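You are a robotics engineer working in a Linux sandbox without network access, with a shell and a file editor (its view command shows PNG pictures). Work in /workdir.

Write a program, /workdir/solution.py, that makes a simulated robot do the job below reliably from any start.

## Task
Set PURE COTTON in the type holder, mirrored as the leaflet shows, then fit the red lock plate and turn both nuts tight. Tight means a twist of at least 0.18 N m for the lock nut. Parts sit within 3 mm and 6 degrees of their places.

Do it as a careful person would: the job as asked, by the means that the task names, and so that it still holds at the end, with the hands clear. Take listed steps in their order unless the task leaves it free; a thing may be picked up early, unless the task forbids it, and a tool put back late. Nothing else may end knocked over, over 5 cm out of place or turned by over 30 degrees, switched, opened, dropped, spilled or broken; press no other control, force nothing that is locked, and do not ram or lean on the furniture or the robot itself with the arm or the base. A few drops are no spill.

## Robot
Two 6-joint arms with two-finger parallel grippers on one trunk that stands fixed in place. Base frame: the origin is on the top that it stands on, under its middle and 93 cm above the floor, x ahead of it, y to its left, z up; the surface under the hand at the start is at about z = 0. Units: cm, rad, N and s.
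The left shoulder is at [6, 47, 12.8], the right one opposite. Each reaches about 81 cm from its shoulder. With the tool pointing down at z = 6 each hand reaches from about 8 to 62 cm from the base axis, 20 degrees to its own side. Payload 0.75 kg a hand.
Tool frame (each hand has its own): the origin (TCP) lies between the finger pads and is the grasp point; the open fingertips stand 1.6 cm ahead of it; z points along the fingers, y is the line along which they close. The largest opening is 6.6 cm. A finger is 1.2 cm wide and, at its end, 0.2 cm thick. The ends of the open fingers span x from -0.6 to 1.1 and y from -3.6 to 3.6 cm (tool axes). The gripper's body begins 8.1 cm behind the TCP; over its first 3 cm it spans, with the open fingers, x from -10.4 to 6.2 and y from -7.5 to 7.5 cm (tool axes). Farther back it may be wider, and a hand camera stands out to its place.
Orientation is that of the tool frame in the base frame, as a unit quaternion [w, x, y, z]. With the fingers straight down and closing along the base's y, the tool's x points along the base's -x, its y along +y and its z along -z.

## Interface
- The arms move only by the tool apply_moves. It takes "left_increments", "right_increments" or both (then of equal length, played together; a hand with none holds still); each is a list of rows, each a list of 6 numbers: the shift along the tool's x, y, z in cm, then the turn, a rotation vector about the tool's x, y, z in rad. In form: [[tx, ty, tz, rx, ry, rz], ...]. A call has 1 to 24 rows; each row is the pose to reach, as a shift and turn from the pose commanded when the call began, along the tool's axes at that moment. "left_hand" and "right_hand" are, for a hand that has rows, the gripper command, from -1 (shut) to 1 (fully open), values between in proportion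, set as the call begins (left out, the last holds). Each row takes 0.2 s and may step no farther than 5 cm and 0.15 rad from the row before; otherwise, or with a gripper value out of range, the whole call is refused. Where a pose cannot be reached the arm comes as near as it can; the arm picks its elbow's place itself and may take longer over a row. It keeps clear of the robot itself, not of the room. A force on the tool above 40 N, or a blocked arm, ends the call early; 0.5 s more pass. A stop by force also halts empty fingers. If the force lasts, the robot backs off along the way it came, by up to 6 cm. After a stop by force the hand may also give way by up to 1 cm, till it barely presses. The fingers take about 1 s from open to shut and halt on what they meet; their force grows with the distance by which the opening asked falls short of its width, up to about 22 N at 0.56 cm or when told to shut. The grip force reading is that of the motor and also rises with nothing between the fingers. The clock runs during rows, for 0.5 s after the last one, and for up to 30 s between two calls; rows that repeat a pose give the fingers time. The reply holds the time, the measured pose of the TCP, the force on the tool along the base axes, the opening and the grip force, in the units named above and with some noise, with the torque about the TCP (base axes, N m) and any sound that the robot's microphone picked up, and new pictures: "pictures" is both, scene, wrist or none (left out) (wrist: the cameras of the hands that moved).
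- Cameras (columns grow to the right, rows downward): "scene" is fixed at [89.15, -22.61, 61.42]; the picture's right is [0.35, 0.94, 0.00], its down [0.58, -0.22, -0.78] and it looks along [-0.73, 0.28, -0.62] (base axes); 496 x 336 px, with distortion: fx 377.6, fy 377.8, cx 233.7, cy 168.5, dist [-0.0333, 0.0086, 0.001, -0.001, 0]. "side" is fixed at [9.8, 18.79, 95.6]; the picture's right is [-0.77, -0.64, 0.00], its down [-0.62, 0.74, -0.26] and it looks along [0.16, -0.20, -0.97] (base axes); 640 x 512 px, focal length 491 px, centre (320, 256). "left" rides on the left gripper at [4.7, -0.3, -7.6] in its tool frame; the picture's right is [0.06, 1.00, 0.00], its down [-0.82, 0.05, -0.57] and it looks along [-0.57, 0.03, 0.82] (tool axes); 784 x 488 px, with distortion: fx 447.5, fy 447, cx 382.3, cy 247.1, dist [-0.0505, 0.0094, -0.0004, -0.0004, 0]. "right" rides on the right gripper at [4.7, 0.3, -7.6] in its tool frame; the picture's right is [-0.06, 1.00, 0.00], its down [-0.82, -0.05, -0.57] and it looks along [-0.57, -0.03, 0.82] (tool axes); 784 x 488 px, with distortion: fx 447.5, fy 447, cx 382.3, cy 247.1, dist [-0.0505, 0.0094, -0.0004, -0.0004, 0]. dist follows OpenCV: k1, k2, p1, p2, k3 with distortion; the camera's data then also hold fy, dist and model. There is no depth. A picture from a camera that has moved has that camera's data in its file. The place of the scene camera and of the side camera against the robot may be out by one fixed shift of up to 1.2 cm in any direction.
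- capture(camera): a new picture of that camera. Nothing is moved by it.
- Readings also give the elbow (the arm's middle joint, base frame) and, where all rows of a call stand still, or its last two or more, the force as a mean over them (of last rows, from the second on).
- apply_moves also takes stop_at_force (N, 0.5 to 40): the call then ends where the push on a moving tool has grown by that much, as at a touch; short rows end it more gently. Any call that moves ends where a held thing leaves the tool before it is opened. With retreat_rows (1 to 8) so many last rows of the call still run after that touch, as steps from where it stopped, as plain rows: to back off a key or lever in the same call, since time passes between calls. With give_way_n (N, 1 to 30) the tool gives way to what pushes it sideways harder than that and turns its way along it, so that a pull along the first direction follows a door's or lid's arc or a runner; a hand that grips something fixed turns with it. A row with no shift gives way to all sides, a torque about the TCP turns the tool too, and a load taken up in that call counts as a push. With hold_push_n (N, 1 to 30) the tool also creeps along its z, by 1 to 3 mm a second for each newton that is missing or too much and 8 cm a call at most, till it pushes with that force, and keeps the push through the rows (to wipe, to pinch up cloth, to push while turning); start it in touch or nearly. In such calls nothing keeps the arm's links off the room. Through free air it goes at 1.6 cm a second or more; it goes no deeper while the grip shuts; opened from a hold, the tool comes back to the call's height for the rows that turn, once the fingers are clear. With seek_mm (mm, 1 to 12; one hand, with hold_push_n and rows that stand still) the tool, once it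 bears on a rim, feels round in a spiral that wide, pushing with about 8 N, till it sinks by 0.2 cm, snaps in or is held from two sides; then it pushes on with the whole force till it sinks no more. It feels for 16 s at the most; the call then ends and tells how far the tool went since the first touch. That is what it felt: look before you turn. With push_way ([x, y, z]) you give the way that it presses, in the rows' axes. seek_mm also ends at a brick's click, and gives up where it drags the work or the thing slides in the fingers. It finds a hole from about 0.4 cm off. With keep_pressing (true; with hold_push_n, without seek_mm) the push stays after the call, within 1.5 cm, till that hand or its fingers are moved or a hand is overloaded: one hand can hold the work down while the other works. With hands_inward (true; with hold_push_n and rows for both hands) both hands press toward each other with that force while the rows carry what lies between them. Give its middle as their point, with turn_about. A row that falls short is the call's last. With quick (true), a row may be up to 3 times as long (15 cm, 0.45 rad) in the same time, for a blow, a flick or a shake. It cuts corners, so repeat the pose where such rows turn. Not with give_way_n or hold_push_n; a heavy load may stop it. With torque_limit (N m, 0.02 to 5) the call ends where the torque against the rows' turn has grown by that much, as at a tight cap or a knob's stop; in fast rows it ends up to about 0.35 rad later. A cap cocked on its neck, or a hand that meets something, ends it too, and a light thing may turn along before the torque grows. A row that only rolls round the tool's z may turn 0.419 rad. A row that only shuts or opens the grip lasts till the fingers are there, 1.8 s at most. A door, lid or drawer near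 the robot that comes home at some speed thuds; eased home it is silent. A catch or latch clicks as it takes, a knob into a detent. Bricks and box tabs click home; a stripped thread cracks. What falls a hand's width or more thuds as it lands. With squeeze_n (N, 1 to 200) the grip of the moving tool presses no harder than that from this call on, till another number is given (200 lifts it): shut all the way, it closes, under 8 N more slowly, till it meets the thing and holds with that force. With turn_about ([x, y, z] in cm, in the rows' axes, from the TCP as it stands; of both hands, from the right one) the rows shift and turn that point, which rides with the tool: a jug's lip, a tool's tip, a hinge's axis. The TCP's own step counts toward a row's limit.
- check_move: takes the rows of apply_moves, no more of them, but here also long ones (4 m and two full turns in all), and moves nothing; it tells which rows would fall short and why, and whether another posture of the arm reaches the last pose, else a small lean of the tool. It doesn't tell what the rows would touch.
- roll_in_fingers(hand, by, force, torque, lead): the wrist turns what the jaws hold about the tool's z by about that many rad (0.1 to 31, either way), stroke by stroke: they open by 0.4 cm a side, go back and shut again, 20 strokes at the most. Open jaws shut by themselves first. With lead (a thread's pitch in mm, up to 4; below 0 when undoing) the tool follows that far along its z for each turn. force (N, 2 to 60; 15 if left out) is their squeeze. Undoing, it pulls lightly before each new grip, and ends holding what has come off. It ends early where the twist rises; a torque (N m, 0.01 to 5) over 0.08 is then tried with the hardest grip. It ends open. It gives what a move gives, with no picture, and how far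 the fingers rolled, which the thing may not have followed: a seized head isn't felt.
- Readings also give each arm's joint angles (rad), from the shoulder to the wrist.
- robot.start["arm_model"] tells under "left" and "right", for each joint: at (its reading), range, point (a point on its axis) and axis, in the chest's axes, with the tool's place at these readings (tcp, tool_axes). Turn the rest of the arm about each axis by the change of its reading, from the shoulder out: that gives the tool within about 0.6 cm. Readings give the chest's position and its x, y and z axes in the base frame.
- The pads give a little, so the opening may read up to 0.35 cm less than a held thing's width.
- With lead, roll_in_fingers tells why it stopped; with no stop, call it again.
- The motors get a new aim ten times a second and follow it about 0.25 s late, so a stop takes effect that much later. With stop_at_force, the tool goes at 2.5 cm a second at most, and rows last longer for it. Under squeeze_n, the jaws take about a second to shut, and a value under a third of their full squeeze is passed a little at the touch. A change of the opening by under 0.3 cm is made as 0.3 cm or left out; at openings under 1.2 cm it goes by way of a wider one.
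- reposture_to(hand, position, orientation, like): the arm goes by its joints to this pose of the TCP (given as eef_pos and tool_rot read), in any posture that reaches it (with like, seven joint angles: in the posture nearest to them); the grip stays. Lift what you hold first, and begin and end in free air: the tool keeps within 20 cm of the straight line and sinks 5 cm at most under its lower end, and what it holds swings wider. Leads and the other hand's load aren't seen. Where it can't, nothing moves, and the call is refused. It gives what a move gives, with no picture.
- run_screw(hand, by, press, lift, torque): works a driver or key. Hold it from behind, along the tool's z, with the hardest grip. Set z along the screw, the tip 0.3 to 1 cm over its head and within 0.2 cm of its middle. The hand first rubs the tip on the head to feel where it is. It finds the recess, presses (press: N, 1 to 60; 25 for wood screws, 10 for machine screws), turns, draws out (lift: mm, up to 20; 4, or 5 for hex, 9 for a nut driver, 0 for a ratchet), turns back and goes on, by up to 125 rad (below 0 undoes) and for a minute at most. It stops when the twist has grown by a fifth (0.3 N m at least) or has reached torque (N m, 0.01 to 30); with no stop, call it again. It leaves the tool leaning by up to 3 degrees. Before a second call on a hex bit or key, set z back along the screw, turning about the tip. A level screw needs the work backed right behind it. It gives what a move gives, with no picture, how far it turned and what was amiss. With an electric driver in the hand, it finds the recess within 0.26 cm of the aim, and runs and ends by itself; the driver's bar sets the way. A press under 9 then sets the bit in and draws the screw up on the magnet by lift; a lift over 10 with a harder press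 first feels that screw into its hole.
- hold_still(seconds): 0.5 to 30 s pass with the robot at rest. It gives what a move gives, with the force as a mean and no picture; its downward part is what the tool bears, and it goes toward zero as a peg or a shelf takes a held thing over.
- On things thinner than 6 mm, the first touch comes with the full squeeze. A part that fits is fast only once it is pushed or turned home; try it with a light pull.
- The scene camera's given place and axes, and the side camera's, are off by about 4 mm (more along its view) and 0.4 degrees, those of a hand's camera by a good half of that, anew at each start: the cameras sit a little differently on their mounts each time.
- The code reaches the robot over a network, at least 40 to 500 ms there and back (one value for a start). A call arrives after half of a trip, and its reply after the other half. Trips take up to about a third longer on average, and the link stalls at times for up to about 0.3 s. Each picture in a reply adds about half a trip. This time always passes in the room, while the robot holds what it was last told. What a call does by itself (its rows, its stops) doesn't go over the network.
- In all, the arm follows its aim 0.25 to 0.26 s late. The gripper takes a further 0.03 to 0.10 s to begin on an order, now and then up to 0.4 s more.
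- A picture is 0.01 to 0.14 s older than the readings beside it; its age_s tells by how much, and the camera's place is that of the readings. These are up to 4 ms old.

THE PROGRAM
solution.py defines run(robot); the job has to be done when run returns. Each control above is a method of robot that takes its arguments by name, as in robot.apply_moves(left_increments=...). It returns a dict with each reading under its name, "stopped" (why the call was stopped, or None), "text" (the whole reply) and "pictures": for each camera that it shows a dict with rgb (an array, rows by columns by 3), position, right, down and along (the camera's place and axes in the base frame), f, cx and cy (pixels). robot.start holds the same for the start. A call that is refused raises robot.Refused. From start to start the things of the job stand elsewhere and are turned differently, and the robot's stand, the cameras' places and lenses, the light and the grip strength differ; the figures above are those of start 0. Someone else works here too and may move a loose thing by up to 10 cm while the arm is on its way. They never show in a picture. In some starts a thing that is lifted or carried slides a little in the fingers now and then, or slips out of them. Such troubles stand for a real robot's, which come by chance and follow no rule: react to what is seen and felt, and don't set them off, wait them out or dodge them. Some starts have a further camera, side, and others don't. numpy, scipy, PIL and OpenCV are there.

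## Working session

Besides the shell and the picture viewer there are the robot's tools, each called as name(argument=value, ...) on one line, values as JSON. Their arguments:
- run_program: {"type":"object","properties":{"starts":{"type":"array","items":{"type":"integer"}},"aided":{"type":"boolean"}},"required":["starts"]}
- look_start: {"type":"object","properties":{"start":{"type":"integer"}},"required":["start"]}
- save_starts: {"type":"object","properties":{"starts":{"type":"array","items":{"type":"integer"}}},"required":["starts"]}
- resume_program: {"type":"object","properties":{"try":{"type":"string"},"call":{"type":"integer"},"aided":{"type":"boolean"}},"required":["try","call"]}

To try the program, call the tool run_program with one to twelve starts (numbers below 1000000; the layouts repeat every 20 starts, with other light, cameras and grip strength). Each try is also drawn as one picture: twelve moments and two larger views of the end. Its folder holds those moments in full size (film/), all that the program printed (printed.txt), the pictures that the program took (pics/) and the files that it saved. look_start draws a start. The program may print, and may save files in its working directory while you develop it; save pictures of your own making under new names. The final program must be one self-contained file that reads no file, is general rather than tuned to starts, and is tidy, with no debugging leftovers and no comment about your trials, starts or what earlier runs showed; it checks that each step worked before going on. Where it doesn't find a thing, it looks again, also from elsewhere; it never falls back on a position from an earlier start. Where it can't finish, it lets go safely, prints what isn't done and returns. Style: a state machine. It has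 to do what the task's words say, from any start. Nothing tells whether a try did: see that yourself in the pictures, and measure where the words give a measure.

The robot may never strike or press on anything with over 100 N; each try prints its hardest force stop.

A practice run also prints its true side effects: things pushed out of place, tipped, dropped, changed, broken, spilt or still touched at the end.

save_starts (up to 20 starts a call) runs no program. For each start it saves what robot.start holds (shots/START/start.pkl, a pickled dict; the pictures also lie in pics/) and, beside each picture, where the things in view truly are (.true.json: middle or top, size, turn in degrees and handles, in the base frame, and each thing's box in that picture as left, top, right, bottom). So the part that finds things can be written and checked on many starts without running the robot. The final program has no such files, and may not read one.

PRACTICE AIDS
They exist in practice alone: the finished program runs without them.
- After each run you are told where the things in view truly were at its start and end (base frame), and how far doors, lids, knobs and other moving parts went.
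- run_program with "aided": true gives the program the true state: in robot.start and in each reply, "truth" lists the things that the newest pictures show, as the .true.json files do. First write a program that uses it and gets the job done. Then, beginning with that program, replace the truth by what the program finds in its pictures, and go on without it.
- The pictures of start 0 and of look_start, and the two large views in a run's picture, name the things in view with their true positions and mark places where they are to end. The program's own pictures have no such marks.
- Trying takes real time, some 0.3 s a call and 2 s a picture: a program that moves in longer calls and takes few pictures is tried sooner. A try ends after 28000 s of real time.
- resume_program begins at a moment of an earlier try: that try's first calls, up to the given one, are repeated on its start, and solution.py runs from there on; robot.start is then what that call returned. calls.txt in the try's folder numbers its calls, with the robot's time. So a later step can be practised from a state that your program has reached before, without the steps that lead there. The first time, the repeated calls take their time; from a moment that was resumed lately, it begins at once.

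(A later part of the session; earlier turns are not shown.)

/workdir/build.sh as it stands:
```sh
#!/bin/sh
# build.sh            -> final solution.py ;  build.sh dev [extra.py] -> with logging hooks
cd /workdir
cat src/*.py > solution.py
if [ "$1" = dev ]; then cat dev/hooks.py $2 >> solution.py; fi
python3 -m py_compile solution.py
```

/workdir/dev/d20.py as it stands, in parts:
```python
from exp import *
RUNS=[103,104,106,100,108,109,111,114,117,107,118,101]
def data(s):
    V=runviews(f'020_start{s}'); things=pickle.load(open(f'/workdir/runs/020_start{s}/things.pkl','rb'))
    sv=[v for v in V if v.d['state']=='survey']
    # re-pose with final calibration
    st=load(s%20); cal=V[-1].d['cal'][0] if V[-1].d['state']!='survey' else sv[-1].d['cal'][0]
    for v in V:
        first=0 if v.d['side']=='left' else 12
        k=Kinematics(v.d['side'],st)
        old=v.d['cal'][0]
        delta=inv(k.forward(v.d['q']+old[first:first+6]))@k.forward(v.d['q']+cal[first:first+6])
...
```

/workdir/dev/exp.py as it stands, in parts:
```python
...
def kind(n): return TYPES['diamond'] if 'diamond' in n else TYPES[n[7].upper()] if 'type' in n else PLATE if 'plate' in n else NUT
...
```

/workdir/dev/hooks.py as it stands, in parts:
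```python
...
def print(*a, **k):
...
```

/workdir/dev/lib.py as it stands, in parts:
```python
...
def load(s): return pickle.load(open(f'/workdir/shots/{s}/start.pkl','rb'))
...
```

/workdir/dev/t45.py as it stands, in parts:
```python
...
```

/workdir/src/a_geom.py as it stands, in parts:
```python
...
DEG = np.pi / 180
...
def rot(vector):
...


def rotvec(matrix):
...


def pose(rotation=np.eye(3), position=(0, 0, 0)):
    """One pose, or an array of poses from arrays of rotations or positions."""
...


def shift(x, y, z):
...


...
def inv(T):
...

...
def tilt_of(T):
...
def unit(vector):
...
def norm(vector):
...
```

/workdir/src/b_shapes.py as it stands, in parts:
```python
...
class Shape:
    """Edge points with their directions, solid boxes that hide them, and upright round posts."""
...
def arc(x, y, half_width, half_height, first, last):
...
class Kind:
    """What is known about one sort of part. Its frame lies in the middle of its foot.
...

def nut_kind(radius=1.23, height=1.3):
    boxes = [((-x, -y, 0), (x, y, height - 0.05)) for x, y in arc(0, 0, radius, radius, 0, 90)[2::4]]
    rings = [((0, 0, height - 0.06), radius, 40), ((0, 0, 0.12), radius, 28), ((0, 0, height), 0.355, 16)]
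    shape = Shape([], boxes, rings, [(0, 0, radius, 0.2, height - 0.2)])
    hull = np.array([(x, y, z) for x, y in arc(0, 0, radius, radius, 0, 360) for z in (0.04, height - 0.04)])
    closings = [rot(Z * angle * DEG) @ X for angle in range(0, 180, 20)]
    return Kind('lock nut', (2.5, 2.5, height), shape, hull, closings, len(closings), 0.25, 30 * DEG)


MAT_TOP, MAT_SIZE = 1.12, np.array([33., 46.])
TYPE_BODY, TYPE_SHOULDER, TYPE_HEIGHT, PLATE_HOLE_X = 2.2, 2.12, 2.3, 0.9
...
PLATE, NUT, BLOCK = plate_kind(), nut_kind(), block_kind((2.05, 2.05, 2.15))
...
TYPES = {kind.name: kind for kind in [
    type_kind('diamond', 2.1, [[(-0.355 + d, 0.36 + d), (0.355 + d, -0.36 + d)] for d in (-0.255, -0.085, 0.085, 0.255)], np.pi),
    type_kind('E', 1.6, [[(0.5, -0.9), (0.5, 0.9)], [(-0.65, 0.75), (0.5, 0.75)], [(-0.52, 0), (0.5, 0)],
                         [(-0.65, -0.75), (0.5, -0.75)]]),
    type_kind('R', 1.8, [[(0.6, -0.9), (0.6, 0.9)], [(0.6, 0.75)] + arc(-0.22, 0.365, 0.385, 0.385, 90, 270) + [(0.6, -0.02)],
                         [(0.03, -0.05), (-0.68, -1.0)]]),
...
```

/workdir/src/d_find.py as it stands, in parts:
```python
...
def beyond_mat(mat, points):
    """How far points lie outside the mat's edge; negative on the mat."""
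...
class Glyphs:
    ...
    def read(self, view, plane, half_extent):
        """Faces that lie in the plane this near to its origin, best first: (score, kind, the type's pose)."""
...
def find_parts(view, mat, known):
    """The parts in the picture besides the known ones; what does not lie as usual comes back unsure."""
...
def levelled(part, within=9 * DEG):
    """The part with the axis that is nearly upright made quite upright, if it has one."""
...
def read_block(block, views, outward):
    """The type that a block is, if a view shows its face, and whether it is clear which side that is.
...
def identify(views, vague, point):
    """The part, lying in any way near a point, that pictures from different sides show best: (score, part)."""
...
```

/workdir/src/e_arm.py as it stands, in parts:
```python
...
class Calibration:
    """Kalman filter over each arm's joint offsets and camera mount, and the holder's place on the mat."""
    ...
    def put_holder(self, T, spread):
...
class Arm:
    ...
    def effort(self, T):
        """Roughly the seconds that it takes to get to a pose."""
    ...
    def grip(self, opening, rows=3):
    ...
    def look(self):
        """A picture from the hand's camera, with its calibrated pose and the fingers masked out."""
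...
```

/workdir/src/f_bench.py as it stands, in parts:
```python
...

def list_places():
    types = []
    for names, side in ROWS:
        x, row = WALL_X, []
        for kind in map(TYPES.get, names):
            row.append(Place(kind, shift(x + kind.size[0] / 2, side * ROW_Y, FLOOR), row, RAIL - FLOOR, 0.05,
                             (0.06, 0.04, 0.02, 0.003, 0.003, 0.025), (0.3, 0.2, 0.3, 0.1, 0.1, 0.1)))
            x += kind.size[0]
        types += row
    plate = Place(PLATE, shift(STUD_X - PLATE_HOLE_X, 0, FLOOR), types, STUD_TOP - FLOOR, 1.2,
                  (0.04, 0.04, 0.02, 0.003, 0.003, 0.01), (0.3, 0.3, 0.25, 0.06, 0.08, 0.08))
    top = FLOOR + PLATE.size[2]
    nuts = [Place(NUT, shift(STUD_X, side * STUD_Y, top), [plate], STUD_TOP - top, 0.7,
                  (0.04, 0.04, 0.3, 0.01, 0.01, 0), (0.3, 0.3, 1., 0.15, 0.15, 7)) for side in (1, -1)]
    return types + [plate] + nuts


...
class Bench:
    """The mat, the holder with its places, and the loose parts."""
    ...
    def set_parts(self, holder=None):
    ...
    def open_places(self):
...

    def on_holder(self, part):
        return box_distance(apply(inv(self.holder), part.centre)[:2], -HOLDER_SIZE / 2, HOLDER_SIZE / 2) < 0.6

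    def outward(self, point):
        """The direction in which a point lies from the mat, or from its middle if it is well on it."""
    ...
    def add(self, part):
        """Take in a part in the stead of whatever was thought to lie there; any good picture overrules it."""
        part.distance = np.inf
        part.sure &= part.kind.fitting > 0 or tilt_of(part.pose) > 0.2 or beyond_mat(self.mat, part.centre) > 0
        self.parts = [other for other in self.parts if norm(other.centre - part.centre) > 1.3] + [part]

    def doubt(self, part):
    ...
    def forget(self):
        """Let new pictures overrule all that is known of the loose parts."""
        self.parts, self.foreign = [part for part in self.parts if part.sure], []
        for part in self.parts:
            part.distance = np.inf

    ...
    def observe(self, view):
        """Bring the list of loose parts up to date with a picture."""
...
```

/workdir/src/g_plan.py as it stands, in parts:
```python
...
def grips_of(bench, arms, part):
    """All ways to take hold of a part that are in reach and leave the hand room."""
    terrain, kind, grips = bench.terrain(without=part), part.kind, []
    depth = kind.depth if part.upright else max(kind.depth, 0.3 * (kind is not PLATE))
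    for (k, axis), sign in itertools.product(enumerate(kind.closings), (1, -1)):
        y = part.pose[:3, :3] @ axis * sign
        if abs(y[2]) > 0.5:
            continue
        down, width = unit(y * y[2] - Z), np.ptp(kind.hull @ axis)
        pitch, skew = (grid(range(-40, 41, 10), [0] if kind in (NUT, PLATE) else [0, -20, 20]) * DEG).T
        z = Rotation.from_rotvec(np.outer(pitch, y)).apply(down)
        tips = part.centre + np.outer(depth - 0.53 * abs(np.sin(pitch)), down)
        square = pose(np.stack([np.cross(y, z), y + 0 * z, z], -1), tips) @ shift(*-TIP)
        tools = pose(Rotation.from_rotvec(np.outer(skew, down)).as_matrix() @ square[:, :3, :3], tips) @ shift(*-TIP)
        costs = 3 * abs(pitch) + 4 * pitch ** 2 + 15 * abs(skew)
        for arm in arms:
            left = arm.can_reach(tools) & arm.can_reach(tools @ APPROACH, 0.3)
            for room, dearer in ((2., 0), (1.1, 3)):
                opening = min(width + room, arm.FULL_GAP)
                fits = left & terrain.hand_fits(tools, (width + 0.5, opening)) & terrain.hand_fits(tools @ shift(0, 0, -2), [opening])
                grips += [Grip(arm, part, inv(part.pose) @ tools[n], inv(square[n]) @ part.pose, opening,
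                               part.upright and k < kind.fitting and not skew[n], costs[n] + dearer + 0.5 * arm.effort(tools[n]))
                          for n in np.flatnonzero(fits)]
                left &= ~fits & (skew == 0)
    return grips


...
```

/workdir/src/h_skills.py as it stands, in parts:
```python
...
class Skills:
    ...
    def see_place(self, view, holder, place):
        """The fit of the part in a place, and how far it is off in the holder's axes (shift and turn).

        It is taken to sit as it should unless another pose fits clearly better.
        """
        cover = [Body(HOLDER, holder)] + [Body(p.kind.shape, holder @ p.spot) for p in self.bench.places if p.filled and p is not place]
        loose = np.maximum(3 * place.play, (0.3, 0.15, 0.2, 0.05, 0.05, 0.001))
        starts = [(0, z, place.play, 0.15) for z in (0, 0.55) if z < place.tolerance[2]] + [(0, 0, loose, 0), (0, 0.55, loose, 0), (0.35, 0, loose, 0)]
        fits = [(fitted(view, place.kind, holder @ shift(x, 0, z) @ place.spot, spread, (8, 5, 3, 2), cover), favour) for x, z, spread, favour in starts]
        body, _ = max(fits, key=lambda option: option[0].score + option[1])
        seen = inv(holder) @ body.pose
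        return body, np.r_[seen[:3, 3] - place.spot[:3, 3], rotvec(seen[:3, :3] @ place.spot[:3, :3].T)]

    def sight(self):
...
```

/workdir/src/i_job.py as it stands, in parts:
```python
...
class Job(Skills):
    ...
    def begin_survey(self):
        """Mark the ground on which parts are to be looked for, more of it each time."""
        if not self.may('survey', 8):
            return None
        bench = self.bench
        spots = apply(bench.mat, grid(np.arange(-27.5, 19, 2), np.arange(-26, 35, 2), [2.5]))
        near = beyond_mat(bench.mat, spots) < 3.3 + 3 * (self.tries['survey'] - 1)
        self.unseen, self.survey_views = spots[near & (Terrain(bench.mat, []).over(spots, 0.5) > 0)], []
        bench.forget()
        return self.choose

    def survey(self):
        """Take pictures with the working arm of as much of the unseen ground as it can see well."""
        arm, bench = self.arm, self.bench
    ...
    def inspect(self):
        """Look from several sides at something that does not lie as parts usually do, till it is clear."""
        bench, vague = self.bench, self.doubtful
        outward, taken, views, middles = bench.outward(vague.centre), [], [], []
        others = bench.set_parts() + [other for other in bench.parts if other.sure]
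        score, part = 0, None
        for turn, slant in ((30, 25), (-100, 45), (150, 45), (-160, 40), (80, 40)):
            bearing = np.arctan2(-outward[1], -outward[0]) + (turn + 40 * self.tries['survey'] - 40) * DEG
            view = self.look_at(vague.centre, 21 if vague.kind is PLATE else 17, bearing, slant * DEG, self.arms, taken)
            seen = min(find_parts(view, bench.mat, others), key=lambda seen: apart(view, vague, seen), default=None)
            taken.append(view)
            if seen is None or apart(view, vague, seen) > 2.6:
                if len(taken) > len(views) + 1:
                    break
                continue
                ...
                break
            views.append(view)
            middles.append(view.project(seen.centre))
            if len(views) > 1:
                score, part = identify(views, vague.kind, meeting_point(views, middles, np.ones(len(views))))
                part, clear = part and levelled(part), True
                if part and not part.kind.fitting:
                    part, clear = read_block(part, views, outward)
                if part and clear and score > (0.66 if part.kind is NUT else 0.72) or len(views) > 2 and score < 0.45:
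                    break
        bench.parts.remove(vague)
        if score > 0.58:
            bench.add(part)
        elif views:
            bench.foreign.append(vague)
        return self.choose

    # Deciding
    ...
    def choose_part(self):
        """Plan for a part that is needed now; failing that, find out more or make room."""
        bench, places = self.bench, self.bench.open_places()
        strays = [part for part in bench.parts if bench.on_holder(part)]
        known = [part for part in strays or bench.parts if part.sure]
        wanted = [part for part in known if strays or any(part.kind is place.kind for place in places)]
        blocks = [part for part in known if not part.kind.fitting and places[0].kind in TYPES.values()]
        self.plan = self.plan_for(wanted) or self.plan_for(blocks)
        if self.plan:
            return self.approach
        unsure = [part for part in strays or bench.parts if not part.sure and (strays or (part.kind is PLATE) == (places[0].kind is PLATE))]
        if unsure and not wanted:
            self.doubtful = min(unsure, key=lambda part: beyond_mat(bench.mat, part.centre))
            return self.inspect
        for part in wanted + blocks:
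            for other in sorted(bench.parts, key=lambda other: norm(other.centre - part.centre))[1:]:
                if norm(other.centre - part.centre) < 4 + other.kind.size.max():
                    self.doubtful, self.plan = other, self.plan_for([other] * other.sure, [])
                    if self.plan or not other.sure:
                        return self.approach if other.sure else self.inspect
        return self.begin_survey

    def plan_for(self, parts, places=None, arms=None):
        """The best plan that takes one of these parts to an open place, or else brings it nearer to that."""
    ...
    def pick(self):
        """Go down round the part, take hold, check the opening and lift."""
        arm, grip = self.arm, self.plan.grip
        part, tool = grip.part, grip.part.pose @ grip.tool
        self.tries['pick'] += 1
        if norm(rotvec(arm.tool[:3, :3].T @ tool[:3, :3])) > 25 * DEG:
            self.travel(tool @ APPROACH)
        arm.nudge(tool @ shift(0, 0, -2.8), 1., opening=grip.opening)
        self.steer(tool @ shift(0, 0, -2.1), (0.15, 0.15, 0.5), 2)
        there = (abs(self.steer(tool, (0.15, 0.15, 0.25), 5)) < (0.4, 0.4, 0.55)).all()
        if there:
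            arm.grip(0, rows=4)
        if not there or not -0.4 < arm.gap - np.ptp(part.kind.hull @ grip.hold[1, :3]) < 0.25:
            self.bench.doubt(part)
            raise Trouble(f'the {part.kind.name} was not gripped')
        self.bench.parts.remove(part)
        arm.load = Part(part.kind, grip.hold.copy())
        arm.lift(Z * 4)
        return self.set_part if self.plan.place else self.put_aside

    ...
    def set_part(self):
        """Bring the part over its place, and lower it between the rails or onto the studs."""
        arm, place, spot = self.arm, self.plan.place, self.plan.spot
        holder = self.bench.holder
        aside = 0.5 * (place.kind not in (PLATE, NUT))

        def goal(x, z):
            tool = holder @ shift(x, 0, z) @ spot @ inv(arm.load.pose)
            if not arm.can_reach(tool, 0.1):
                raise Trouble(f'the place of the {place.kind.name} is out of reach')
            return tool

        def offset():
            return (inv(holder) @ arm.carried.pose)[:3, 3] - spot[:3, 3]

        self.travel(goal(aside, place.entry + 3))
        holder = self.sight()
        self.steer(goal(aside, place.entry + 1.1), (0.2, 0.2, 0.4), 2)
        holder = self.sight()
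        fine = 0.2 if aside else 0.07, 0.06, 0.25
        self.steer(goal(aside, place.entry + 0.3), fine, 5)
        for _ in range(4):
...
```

```bash
cd /workdir && grep -n "does not go in" runs/022_start123/log.txt | head; awk '/^approach/ {n=NR} {a[NR]=$0} /does not go in/ {for(i=n;i<=NR+12;i++) print a[i]; exit}' runs/022_start123/log.txt
```

```text
733:set_part: the lock nut does not go in
765:set_part: the lock nut does not go in
795:set_part: the lock nut does not go in
approach t=916 cpu=52 left
   left lock nut@[ 47.82 -10.04   1.82]y0t0 -> place tooltilt 40 open 4.5 cost 5.7
   look #107 left t=923
      searched 0.76 n83 moved [-0.21  0.11  0.17 -0.13 -0.11 -0.  ]
      confirm lock nut@[47.83 -9.85  2.02]y0t0
pick t=923 cpu=52 left
         nudge miss [-0.14  0.19  0.39]  F [-4. 12. -1.] t=926
         nudge miss [-0.    0.08 -0.13]  F [-7. 16.  0.] t=928
        steer [-0.    0.08 -0.13]
         nudge miss [-0.02  0.09  0.2 ]  F [  7. -12.  -2.] t=931
        steer [-0.02  0.09  0.2 ]
         shut gap 2.32 gf 32.9
         nudge miss [-0.11  0.11  0.3 ]  F [  6. -12.  -2.] t=936
set_part t=936 cpu=52 left
   look #108 left t=939
      load 0.81 n62 vs plan [ 0.21 -0.11 -0.45  0.26 -0.02 -0.01] gap 2.32
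      holder 0.87 off [-0.16 -0.05  0.1  -0.41  0.2   0.24] at [33.01  6.08] -175.5 true [33.1, 6.2] -176.0
         nudge miss [-0.05 -0.23 -0.46]  F [-1. -5. -3.] t=943
         nudge miss [ 0.05  0.02 -0.04]  F [ 1. -5. -3.] t=945
        steer [ 0.05  0.02 -0.04]
   look #109 left t=945
      load 0.72 n62 vs plan [ 0.22 -0.11 -0.46  0.34 -0.01 -0.01] gap 2.32
      holder 0.87 off [ 0.03  0.03  0.07 -0.27  0.21 -0.13] at [32.99  6.05] -175.6 true [33.1, 6.2] -176.0
         nudge miss [-0.13  0.05  0.06]  F [-1.  6. -0.] t=948
         nudge miss [0.05 0.01 0.06] trim F [-1.  3. -2.] t=950
         nudge miss [ 0.01  0.05 -0.01] trim F [-0.  6. -0.] t=952
        steer [0.01 0.05 0.05]
         nudge miss [-0.08 -0.04  0.38]  F [-0.  1.  2.] t=954
         nudge miss [-0.1  -0.01  0.1 ] trim F [-1.  1.  2.] t=956
         nudge miss [-0.03  0.04  0.07] trim F [-1. -2.  1.] t=958
        steer [-0.08 -0.02  0.06]
         nudge miss [-0.08 -0.01  0.44]  F [-0. -9.  5.] t=960
         nudge miss [-0.03  0.1   0.07] trim F [ 1. -3.  7.] t=961
         nudge miss [ 0.03  0.07 -0.02] trim F [-1. -5.  3.] t=963
        steer [-0.04  0.07  0.01]
         nudge miss [-0.05  0.08  0.44]  F [ 2.  6. 13.] t=965
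         nudge miss [-0.01  0.08  0.01] trim F [-1. -7.  6.] t=967
         nudge miss [ 0.03  0.02 -0.02] trim F [-1. -5.  4.] t=969
        steer [-0.04  0.02 -0.01]
         nudge miss [-0.03  0.05  0.42]  F [ 0. -0. 14.] t=971
        steer [-0.03  0.05 -0.  ]
set_part: the lock nut does not go in
```

```bash
cd /workdir && python3 - <<'E'
import re
def sub(f,a,b):
    s=open(f).read(); assert s.count(a)==1,(f,a,s.count(a)); open(f,'w').write(s.replace(a,b))
s=open('src/b_shapes.py').read()
i=s.index('def nut_kind'); j=s.index('MAT_TOP, MAT_SIZE')
s=s[:i]+'''def nut_kind(radius=1.24, height=1.3, collar=0.89, collar_height=0.33):
    body, foot = ([((-x, -y, low), (x, y, height)) for x, y in arc(0, 0, r - 0.02, r - 0.02, 0, 90)[2::4]]
                  for r, low in ((radius, collar_height), (collar, 0)))
    rings = [(Z * height, radius, 40), (Z * collar_height, radius, 40), (Z * height, 0.34, 16), (Z * 0, collar, 28)]
    shape = Shape([], body + foot[1::3], rings, [(0, 0, radius, collar_height + 0.1, height - 0.25)], body)
    hull = np.array([(x, y, z) for r, z in ((collar, 0), (radius, collar_height), (radius, height - 0.04)) for x, y in arc(0, 0, r, r, 0, 360)])
    closings = [rot(Z * angle * DEG) @ X for angle in range(0, 180, 20)]
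    return Kind('lock nut', (2.5, 2.5, height), shape, hull, closings, len(closings), 0.25, 30 * DEG)


'''+s[j:]
open('src/b_shapes.py','w').write(s)

f='src/f_bench.py'
sub(f,'''        part.sure &= part.kind.fitting > 0 or tilt_of(part.pose) > 0.2 or beyond_mat(self.mat, part.centre) > 0
''','')
sub(f,'''        self.parts, self.foreign = [part for part in self.parts if part.sure], []
''','''        self.parts = [part for part in self.parts if part.sure]
''')
sub(f,'''    def on_holder(self, part):''','''    def place_of(self, part):
        """The open place in which a part sits already, if there is one."""
        for place in self.open_places():
            for turn in place.kind.turns * (place.kind is part.kind):
                if (abs(offset_from(self.holder, place.spot @ turn, part.pose)) < place.tolerance).all():
                    return place

    def on_holder(self, part):''')
sub(f,'''def list_places():''','''def offset_from(holder, spot, T):
    """The shift and turn of a pose from a spot on the holder, in the holder's axes."""
    seen = inv(holder) @ T
    return np.r_[seen[:3, 3] - spot[:3, 3], rotvec(seen[:3, :3] @ spot[:3, :3].T)]


def list_places():''')
f='src/h_skills.py'
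sub(f,'''        seen = inv(holder) @ body.pose
        return body, np.r_[seen[:3, 3] - place.spot[:3, 3], rotvec(seen[:3, :3] @ place.spot[:3, :3].T)]
''','''        return body, offset_from(holder, place.spot, body.pose)
''')
f='src/g_plan.py'
sub(f,'''        costs = 3 * abs(pitch) + 4 * pitch ** 2 + 15 * abs(skew)
''','''        costs = 3 * abs(pitch) + 4 * pitch ** 2 + 15 * abs(skew)
        fitting = (part.upright and k < kind.fitting) & (skew == 0) & (abs(pitch) < (25 if kind is NUT else 45) * DEG)
''')
sub(f,'''                               part.upright and k < kind.fitting and not skew[n], costs[n] + dearer + 0.5 * arm.effort(tools[n]))
                          for n in np.flatnonzero(fits)]''','''                               fitting[n], costs[n] + dearer + 0.5 * arm.effort(tools[n])) for n in np.flatnonzero(fits)]''')
f='src/i_job.py'
sub(f,'''        bench.forget()
        return self.choose
''','''        bench.forget()
        if self.tries['survey'] % 3 == 0:
            bench.foreign = []
        return self.check_holder if bench.set_parts() else self.choose
''')
sub(f,'''        score, part = 0, None
        for turn, slant in''','''        bench.parts.remove(vague)
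        bench.foreign.append(vague)
        score, part = 0, None
        for turn, slant in''')
sub(f,'''        bench.parts.remove(vague)
        if score > 0.58:
            bench.add(part)
        elif views:
            bench.foreign.append(vague)
        return self.choose
''','''        if not views:
            bench.foreign.remove(vague)
            for view in taken:
                bench.observe(view)
        elif part and score > (0.58 if beyond_mat(bench.mat, part.centre) < 2 else 0.67):
            bench.foreign.remove(vague)
            place = bench.place_of(part)
            if place:
                place.filled = True
            else:
                bench.add(part)
        return self.choose
''')
sub(f,'''        blocks = [part for part in known if not part.kind.fitting and places[0].kind in TYPES.values()]
        self.plan = self.plan_for(wanted) or self.plan_for(blocks)
''','''        lying = [part for part in known if not part.upright and part.kind not in (PLATE, NUT) and places[0].kind in TYPES.values()]
        self.plan = self.plan_for(wanted) or self.plan_for(lying)
''')
sub(f,"        for part in wanted + blocks:","        for part in wanted + lying:")
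sub(f,'''        if not there or not -0.4 < arm.gap - np.ptp(part.kind.hull @ grip.hold[1, :3]) < 0.25:''',
'''        if not there or abs(arm.gap + 0.08 - np.ptp(part.kind.hull @ grip.hold[1, :3])) > (0.33 if part.upright else 0.55):''')
sub(f,'''        bench.add(part)
        bench.observe(arm.look())''','''        bench.add(part)
        if not part.upright:
            bench.doubt(part)
        bench.observe(arm.look())''')
sub(f,'''        """Bring the part over its place, and lower it between the rails or onto the studs."""
        arm, place, spot = self.arm, self.plan.place, self.plan.spot
        holder = self.bench.holder
        aside = 0.5 * (place.kind not in (PLATE, NUT))

        def goal(x, z):
            tool = holder @ shift(x, 0, z) @ spot @ inv(arm.load.pose)
''','''        """Bring the part over its place, and lower it between the rails or onto the studs.

        Further tries aim a little to either side, the way in which the camera tells least about the part.
        """
        arm, place, spot = self.arm, self.plan.place, self.plan.spot
        holder = self.bench.holder
        aside = 0.5 * (place.kind not in (PLATE, NUT))
        across = unit((spot @ inv(arm.load.pose))[:3, 0] * (1, 1, 0))
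        aim = shift(*across * (0, 0.18, -0.18)[self.tries[place, self.tries['pick']]] * (not aside))

        def goal(x, z):
            tool = holder @ shift(x, 0, z) @ aim @ spot @ inv(arm.load.pose)
''')
E
./build.sh dev && cd dev && python3 t45.py 103 104 111 117 && cat t46.py
```

```text
103 9 1s ?TL[ 18. -21.] 0.3 b2.6; ?TL[18. 24.] 0.1 b2.7; ?lock nutL[20.  6.] 0.1 b1.0 
     extra ['?type@[ 51.2 -28.6] b5.8', '?type@[ 48.2 -28.6] b5.8', '?type@[ 53.6 -28.6] b5.9', '?type@[ 27.5 -28.1] b5.4', '?type@[ 46.  -29.2] b6.5']
104 11 1s ?EL[ 23. -26.] 0.7 b2.2; ?R[36. 17.] 0.3 b-5.9; ?lock plateL[20. 22.] 2.0 b1.3 
     extra ['?type@[ 50.6 -28.8] b5.8', '?type@[ 47.5 -28.8] b5.8', '?type@[ 53.2 -28.8] b5.8', '?type@[ 27.4 -28.8] b5.8']
111 10 1s ?UL[ 33. -25.] 0.4 b2.6; ?NL[ 41. -25.] 0.3 b2.4 
     extra ['?type@[ 44.9 -29.6] b7.1', '?type@[ 48.7 -27.9] b5.4', '?type@[ 51.5 -27.9] b5.4', '?type@[ 54.  -27.9] b5.4', '?type@[ 28.5 -26.5] b4.0', '?type@[ 46.7 -28.3] b5.8']
117 10 2s ?UL[ 33. -25.] 0.5 b3.0; ?PL[26. 26.] 0.3 b2.3; ?TL[ 39. -25.] 0.2 b2.6; ?lock nut[54. -4.] 0.2 b-0.1 
     extra ['?type@[ 28.4 -28.3] b5.8', '?type@[ 27.3 -26. ] b3.5', '?type@[ 44.2 -29.7] b7.2', '?type@[ 52.4 -28.3] b5.8', '?type@[ 49.9 -28.1] b5.6', '?type@[ 55.  -28.5] b6.1', '?type@[ 47.4 -28. ] b5.5']
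from d20 import *
def desc(p): return p and f"{p.kind.name}{p.kind.size.round(2) if p.kind.name=='type' else ''}t{tilt_of(p.pose)/DEG:.0f}"
for s in (map(int,sys.argv[1:]) if len(sys.argv)>1 else RUNS):
    V,sv,things,mat,H=data(s)
    cal=Calibration(); cal.put_holder(H,.1); b=Bench(mat,cal)
    for v in sv: b.observe(v)
    groups={}
    for v in V:
        if v.d['state'].startswith('cand'): groups.setdefault(tuple(v.d['state'].split()[1:4]),[]).append(v)
    for c,g in groups.items():
        c=np.array(c,float); t=min(things[1:],key=lambda t:norm(t['at']-c)); vague=min(b.parts,key=lambda p:norm(p.centre-c))
        if len(g)<2: continue
        direct=[any(p.sure and p.kind is kind(t['name']) and norm(p.centre-t['at'])<1 for p in find_parts(v,mat,[])) for v in g]
        if t['tilt']<2 and any(direct): print(s,kind(t['name']).name,'direct',direct); continue
        for pair in ([g[0],g[2]],[g[0],g[2],g[1]],g) if len(g)==4 else [g]:
            t0=time.time(); part=identify(pair,PLATE if 'plate' in t['name'] else BLOCK,vague.centre); CONTRASTS.clear()
            face,clear=(read_block(part,pair,b.outward(c)) if part and part.kind.name=='type' else (part,True))
            print(s,kind(t['name']).name,t['tilt'],len(pair),np.round([o[0] for o in LAST[-1]],2),desc(part),'->',desc(face),clear,'out %.1f'%(face.pose[:3,2]@b.outward(c) if face else 0), ' '.join(str(c) for _,c in CONTRASTS) if len(pair)==4 or clear else '')
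            if clear and part and max(o[0] for o in LAST[-1])>.72: break
```

```bash
cd /workdir/dev && cat > t46.py <<'E'
from d20 import *
def desc(p): return p and f"{p.kind.name}{p.kind.size.round(2) if p.kind.name=='type' else ''}t{tilt_of(p.pose)/DEG:.0f}"
for s in (map(int,sys.argv[1:]) if len(sys.argv)>1 else RUNS):
    V,sv,things,mat,H=data(s)
    cal=Calibration(); cal.put_holder(H,.1); b=Bench(mat,cal)
    for v in sv: b.observe(v)
    groups={}
    for v in V:
        if v.d['state'].startswith('cand'): groups.setdefault(tuple(v.d['state'].split()[1:4]),[]).append(v)
    for c,g in groups.items():
        c=np.array(c,float); t=min(things[1:],key=lambda t:norm(t['at']-c)); vague=min(b.parts,key=lambda p:norm(p.centre-c))
        if len(g)<2: continue
        direct=[any(p.sure and p.kind is kind(t['name']) and norm(p.centre-t['at'])<1 for p in find_parts(v,mat,[])) for v in g]
        if t['tilt']<2 and any(direct): print(s,kind(t['name']).name,'direct',direct); continue
        for pair in ([g[0],g[2]],[g[0],g[2],g[1]],g) if len(g)==4 else [g]:
            t0=time.time(); score,part=identify(pair,PLATE if 'plate' in t['name'] else BLOCK,vague.centre)
            face,clear=(read_block(levelled(part),pair,b.outward(c)) if part and part.kind.name=='type' else (part,True))
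            print(s,kind(t['name']).name,t['tilt'],len(pair),'%.2f'%score,desc(part),'->',desc(face),clear,'out %.1f'%(face.pose[:3,2]@b.outward(c) if face else 0),'d %.1f'%norm(t['at']-c),'%.1fs'%(time.time()-t0))
            if clear and part and score>.72: break
E
time python3 t46.py
```

```text
103 T 90 2 0.90 type[1.65 2.16 2.16]t0 -> type[1.65 2.16 2.16]t90 True out 1.0 d 0.1 2.3s
103 lock nut 43 2 0.80 lock nutt43 -> lock nutt43 True out 0.7 d 0.4 2.2s
103 T 90 2 0.93 type[2.16 2.16 1.65]t0 -> type[1.65 2.16 2.16]t90 False out 1.0 d 0.4 2.2s
103 T 90 3 0.94 type[2.16 2.16 1.65]t0 -> Tt90 True out 1.0 d 0.4 3.2s
104 lock plate 19 2 0.92 lock platet19 -> lock platet19 True out 0.3 d 0.4 6.4s
104 R direct [True, True]
104 E 90 2 0.86 type[1.65 2.16 2.16]t0 -> type[1.65 2.16 2.16]t90 True out 1.0 d 0.2 2.2s
106 R direct [False, True]
106 C direct [True, True]
106 P 90 2 0.68 type[2.16 2.16 1.65]t18 -> type[2.16 1.65 2.16]t72 False out 0.9 d 0.3 2.1s
106 P 90 3 0.92 type[2.16 2.16 1.65]t0 -> type[2.16 1.65 2.16]t90 True out 1.0 d 0.3 3.0s
106 O direct [True, True]
106 N 90 2 0.90 type[2.16 1.85 2.16]t0 -> type[2.16 1.85 2.16]t90 False out 0.9 d 0.2 2.2s
106 N 90 3 0.90 type[2.16 1.85 2.16]t0 -> type[2.16 1.85 2.16]t90 True out 0.9 d 0.2 3.1s
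100 diamond 90 2 0.94 type[2.16 2.05 2.16]t0 -> type[2.16 2.05 2.16]t90 False out 1.0 d 0.2 2.3s
100 diamond 90 3 0.95 type[2.16 2.05 2.16]t0 -> diamondt90 True out 1.0 d 0.2 3.2s
100 R 90 2 0.87 type[2.16 1.85 2.16]t0 -> type[2.16 1.85 2.16]t90 False out 1.0 d 0.5 2.3s
100 R 90 3 0.85 type[2.16 1.85 2.16]t0 -> type[2.16 1.85 2.16]t90 False out 1.0 d 0.5 3.0s
100 R 90 4 0.82 type[1.85 2.16 2.16]t0 -> type[1.85 2.16 2.16]t90 False out 1.0 d 0.5 3.8s
100 C direct [True, True]
108 R direct [True, True]
108 C 90 2 0.93 type[2.16 2.16 1.85]t0 -> type[2.16 1.85 2.16]t90 False out 1.0 d 1.3 2.2s
108 C 90 3 0.93 type[2.16 2.16 1.85]t0 -> type[2.16 1.85 2.16]t90 True out 1.0 d 1.3 3.3s
108 U 90 2 0.92 type[1.85 2.16 2.16]t0 -> type[1.85 2.16 2.16]t90 False out 1.0 d 0.9 2.2s
108 U 90 3 0.92 type[1.85 2.16 2.16]t0 -> Ut90 True out 1.0 d 0.9 3.4s
108 N direct [True, True]
108 diamond 90 2 0.96 type[2.05 2.16 2.16]t0 -> type[2.05 2.16 2.16]t90 False out 0.9 d 0.3 2.4s
108 diamond 90 3 0.96 type[2.05 2.16 2.16]t0 -> diamondt90 True out 0.9 d 0.3 3.3s
108 O 90 2 0.94 type[2.16 2.05 2.16]t0 -> type[2.16 2.05 2.16]t90 True out 0.9 d 0.4 2.2s
109 C direct [True, True]
109 R 90 2 0.84 type[2.16 2.16 1.65]t0 -> type[1.65 2.16 2.16]t90 False out 1.0 d 0.2 2.2s
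109 R 90 3 0.79 type[2.16 2.16 1.65]t0 -> type[1.65 2.16 2.16]t90 False out 1.0 d 0.2 3.0s
109 R 90 4 0.84 type[2.16 2.16 1.65]t0 -> type[1.65 2.16 2.16]t90 True out 1.0 d 0.2 3.9s
109 E direct [False, True]
109 N direct [True, True]
109 P 90 2 0.92 type[2.16 1.65 2.16]t0 -> type[2.16 1.65 2.16]t90 True out 1.0 d 0.1 2.3s
109 U direct [True, True]
111 lock nut direct [True, True]
111 N 90 2 0.93 type[2.16 2.16 1.85]t0 -> type[1.85 2.16 2.16]t90 False out 1.0 d 0.3 2.2s
111 N 90 3 0.92 type[2.16 2.16 1.85]t0 -> Nt90 True out 1.0 d 0.3 3.0s
111 U 90 2 0.75 type[2.16 1.85 2.16]t0 -> type[2.16 1.85 2.16]t90 True out 0.9 d 0.3 2.0s
114 R 90 2 0.86 type[2.16 2.16 1.85]t0 -> type[1.85 2.16 2.16]t90 False out 0.9 d 0.3 2.3s
114 R 90 3 0.90 type[2.16 2.16 1.85]t0 -> type[1.85 2.16 2.16]t90 True out 0.9 d 0.3 3.4s
114 diamond 90 2 0.95 type[2.16 2.16 2.05]t0 -> type[2.16 2.05 2.16]t90 False out 0.9 d 0.4 2.3s
114 diamond 90 3 0.95 type[2.16 2.16 2.05]t0 -> diamondt90 True out 0.9 d 0.4 3.3s
114 N 90 2 0.88 type[2.16 2.16 1.85]t0 -> type[1.85 2.16 2.16]t90 False out 1.0 d 0.2 2.3s
114 N 90 3 0.90 type[2.16 2.16 2.05]t0 -> Nt90 True out 1.0 d 0.2 3.2s
117 P 90 2 0.59 type[2.05 2.16 2.16]t23 -> type[2.16 2.16 2.05]t74 False out 0.9 d 0.3 2.5s
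117 P 90 3 0.91 type[2.16 2.16 1.85]t0 -> Pt90 True out 1.0 d 0.3 3.5s
117 N direct [True, True]
117 T 90 2 0.91 type[2.16 2.16 1.65]t0 -> type[2.16 1.65 2.16]t90 False out 1.0 d 0.2 2.2s
117 T 90 3 0.91 type[2.16 2.16 1.65]t0 -> type[2.16 1.65 2.16]t90 True out 1.0 d 0.2 3.2s
117 U 90 2 0.85 type[1.85 2.16 2.16]t0 -> type[1.85 2.16 2.16]t90 False out 1.0 d 0.5 2.2s
117 U 90 3 0.82 type[1.85 2.16 2.16]t0 -> Ut90 True out 1.0 d 0.5 3.2s
107 R 90 2 0.85 type[2.16 2.16 1.65]t0 -> type[1.65 2.16 2.16]t90 False out 0.9 d 0.9 2.4s
107 R 90 3 0.84 type[2.16 2.16 1.85]t0 -> type[1.85 2.16 2.16]t90 True out 0.9 d 0.9 3.5s
107 P direct [True, True]
107 diamond direct [True, True]
107 E 90 2 0.86 type[2.16 2.16 1.85]t0 -> type[2.16 1.85 2.16]t90 False out 1.0 d 0.4 2.4s
107 E 90 3 0.88 type[2.16 2.16 1.65]t0 -> type[2.16 1.65 2.16]t90 True out 1.0 d 0.4 3.2s
118 R 90 2 0.92 type[2.16 2.16 1.65]t0 -> type[1.65 2.16 2.16]t90 False out 1.0 d 0.3 2.4s
118 R 90 3 0.93 type[2.16 2.16 1.65]t0 -> type[1.65 2.16 2.16]t90 True out 1.0 d 0.3 3.5s
118 T direct [True, True]
118 N direct [False, True]
118 P 90 2 0.89 type[2.16 2.16 1.65]t0 -> type[1.65 2.16 2.16]t90 False out 0.9 d 0.7 2.4s
118 P 90 3 0.89 type[2.16 2.16 1.65]t0 -> type[1.65 2.16 2.16]t90 True out 0.9 d 0.7 3.5s
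118 diamond direct [True, True]
101 R 90 2 0.84 type[2.16 2.16 1.65]t0 -> type[1.65 2.16 2.16]t90 False out 0.9 d 0.3 2.5s
101 R 90 3 0.84 type[2.16 2.16 1.65]t0 -> type[1.65 2.16 2.16]t90 True out 0.9 d 0.3 3.7s
101 O direct [True, True]
real	3m18.353s
user	4m4.756s
sys	0m0.738s
```

```bash
cd /workdir && sed -i 's/(0.58 if beyond_mat(bench.mat, part.centre) < 2 else 0.67)/(0.6 if beyond_mat(bench.mat, part.centre) < 2 else 0.72)/; s/if part and clear and score > (0.66 if part.kind is NUT else 0.72) or/if part and clear and score > 0.74 or/' src/i_job.py && grep -n "0.7[24]" src/i_job.py && ./build.sh dev
```

```text
148:                if part and clear and score > 0.74 or len(views) > 2 and score < 0.45:
154:        elif part and score > (0.6 if beyond_mat(bench.mat, part.centre) < 2 else 0.72):
```

run_program(starts=[124,120], aided=true)

```text
start 124: the program ran to its end; ended at 1171 s after 646 calls; force stops 0; side effects: none; picture: runs/023_start124/film.png
truly, at the start (base frame, cm): type holder middle [34.0, 0.6, 2.7], turned -90.0 degrees; diamond type middle [42.1, 13.5, 2.3], turned 96.0 degrees; letter e type middle [23.6, -25.5, 1.1], turned 0.0 degrees; letter r type middle [36.3, 17.5, 2.3], turned -102.0 degrees; letter u type middle [22.0, -14.4, 2.3], turned -19.0 degrees; letter p type middle [49.9, -16.6, 2.3], turned -38.0 degrees; diamond type middle [45.2, -13.2, 2.3], turned -139.0 degrees; letter n type middle [44.5, -18.7, 2.3], turned -13.0 degrees; letter o type middle [45.6, 21.5, 2.3], turned 110.0 degrees; letter t type middle [43.7, 4.4, 2.3], turned 45.0 degrees; letter t type middle [50.7, 15.8, 2.3], turned 161.0 degrees; letter o type middle [24.4, -8.2, 2.3], turned 164.0 degrees; letter c type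 middle [34.5, -12.8, 2.3], turned -118.0 degrees; lock plate middle [20.2, 22.2, 1.3], turned -6.0 degrees; lock nut middle [26.3, -4.2, 1.8], turned -96.0 degrees; lock nut middle [24.2, 7.0, 1.8], turned -100.0 degrees
truly, at the end (base frame, cm): type holder middle [33.7, 1.1, 2.7], turned -91.0 degrees; diamond type middle [36.2, 7.9, 3.3], turned 89.0 degrees; letter e type middle [36.1, 6.0, 3.3], turned -91.0 degrees; letter r type middle [36.1, 4.3, 3.3], turned -91.0 degrees; letter u type middle [36.0, 2.5, 3.3], turned -91.0 degrees; letter p type middle [36.0, 0.6, 3.3], turned -91.0 degrees; diamond type middle [35.9, -1.3, 3.3], turned -91.0 degrees; letter n type middle [31.7, 8.1, 3.3], turned -91.0 degrees; letter o type middle [31.6, 6.1, 3.3], turned 89.0 degrees; letter t type middle [31.5, 4.2, 3.3], turned -91.0 degrees; letter t type middle [31.5, 2.6, 3.3], turned -91.0 degrees; letter o type middle [31.5, 0.7, 3.3], turned 89.0 degrees; letter c type middle [31.4, -1.3, 3.3], turned -91.0 degrees; lock plate middle [33.6, -5.1, 2.5], turned -91.0 degrees; lock nut middle [30.7, -6.0, 3.6], turned 166.0 degrees; lock nut middle [36.3, -6.2, 3.6], turned -168.0 degrees
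[466] set_part: the E slipped out of the right hand
[1171] The type is set, the plate is fitted and both nuts are tight.

start 120: the program ran to its end; ended at 1274 s after 621 calls; force stops 0; side effects: none; picture: runs/023_start120/film.png
truly, at the start (base frame, cm): type holder middle [26.1, -6.6, 2.7], turned 83.0 degrees; diamond type middle [20.3, 20.9, 1.1], turned 166.0 degrees; letter e type middle [36.6, -12.0, 2.3], turned -56.0 degrees; letter r type middle [51.8, 9.3, 1.1], turned 84.0 degrees; letter u type middle [35.3, -7.8, 2.3], turned 149.0 degrees; letter p type middle [43.5, 14.7, 2.3], turned -13.0 degrees; diamond type middle [34.8, 2.5, 2.3], turned 118.0 degrees; letter n type middle [34.4, 7.8, 2.3], turned -156.0 degrees; letter o type middle [21.1, 13.5, 2.3], turned 174.0 degrees; letter t type middle [46.6, -23.5, 2.3], turned 113.0 degrees; letter t type middle [27.5, 14.6, 2.3], turned 131.0 degrees; letter o type middle [38.7, -25.2, 2.3], turned 28.0 degrees; letter c type middle [17.5, -0.8, 2.3], turned 150.0 degrees; lock plate middle [46.0, 1.1, 1.6], turned 17.0 degrees; lock nut middle [45.2, -8.9, 1.8], turned -105.0 degrees; lock nut middle [32.2, -23.1, 1.8], turned 40.0 degrees
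truly, at the end (base frame, cm): type holder middle [25.9, -7.0, 2.7], turned 83.0 degrees; diamond type middle [23.9, -4.4, 3.3], turned 83.0 degrees; letter e type middle [23.1, -11.7, 3.3], turned 83.0 degrees; letter r type middle [23.3, -10.0, 3.3], turned 83.0 degrees; letter u type middle [23.5, -8.1, 3.3], turned 83.0 degrees; letter p type middle [23.7, -6.3, 3.3], turned 83.0 degrees; diamond type middle [22.8, -13.5, 3.3], turned 83.0 degrees; letter n type middle [27.4, -14.1, 3.3], turned -97.0 degrees; letter o type middle [27.6, -12.2, 3.3], turned -97.0 degrees; letter t type middle [27.9, -8.6, 3.3], turned 83.0 degrees; letter t type middle [27.8, -10.3, 3.3], turned 83.0 degrees; letter o type middle [28.2, -6.8, 3.3], turned 83.0 degrees; letter c type middle [28.4, -4.8, 3.3], turned 84.0 degrees; lock plate middle [26.6, -0.9, 2.5], turned 83.0 degrees; lock nut middle [29.5, -0.1, 3.6], turned -57.0 degrees; lock nut middle [23.9, 0.5, 3.6], turned 111.0 degrees
[1274] The type is set, the plate is fitted and both nuts are tight.
```

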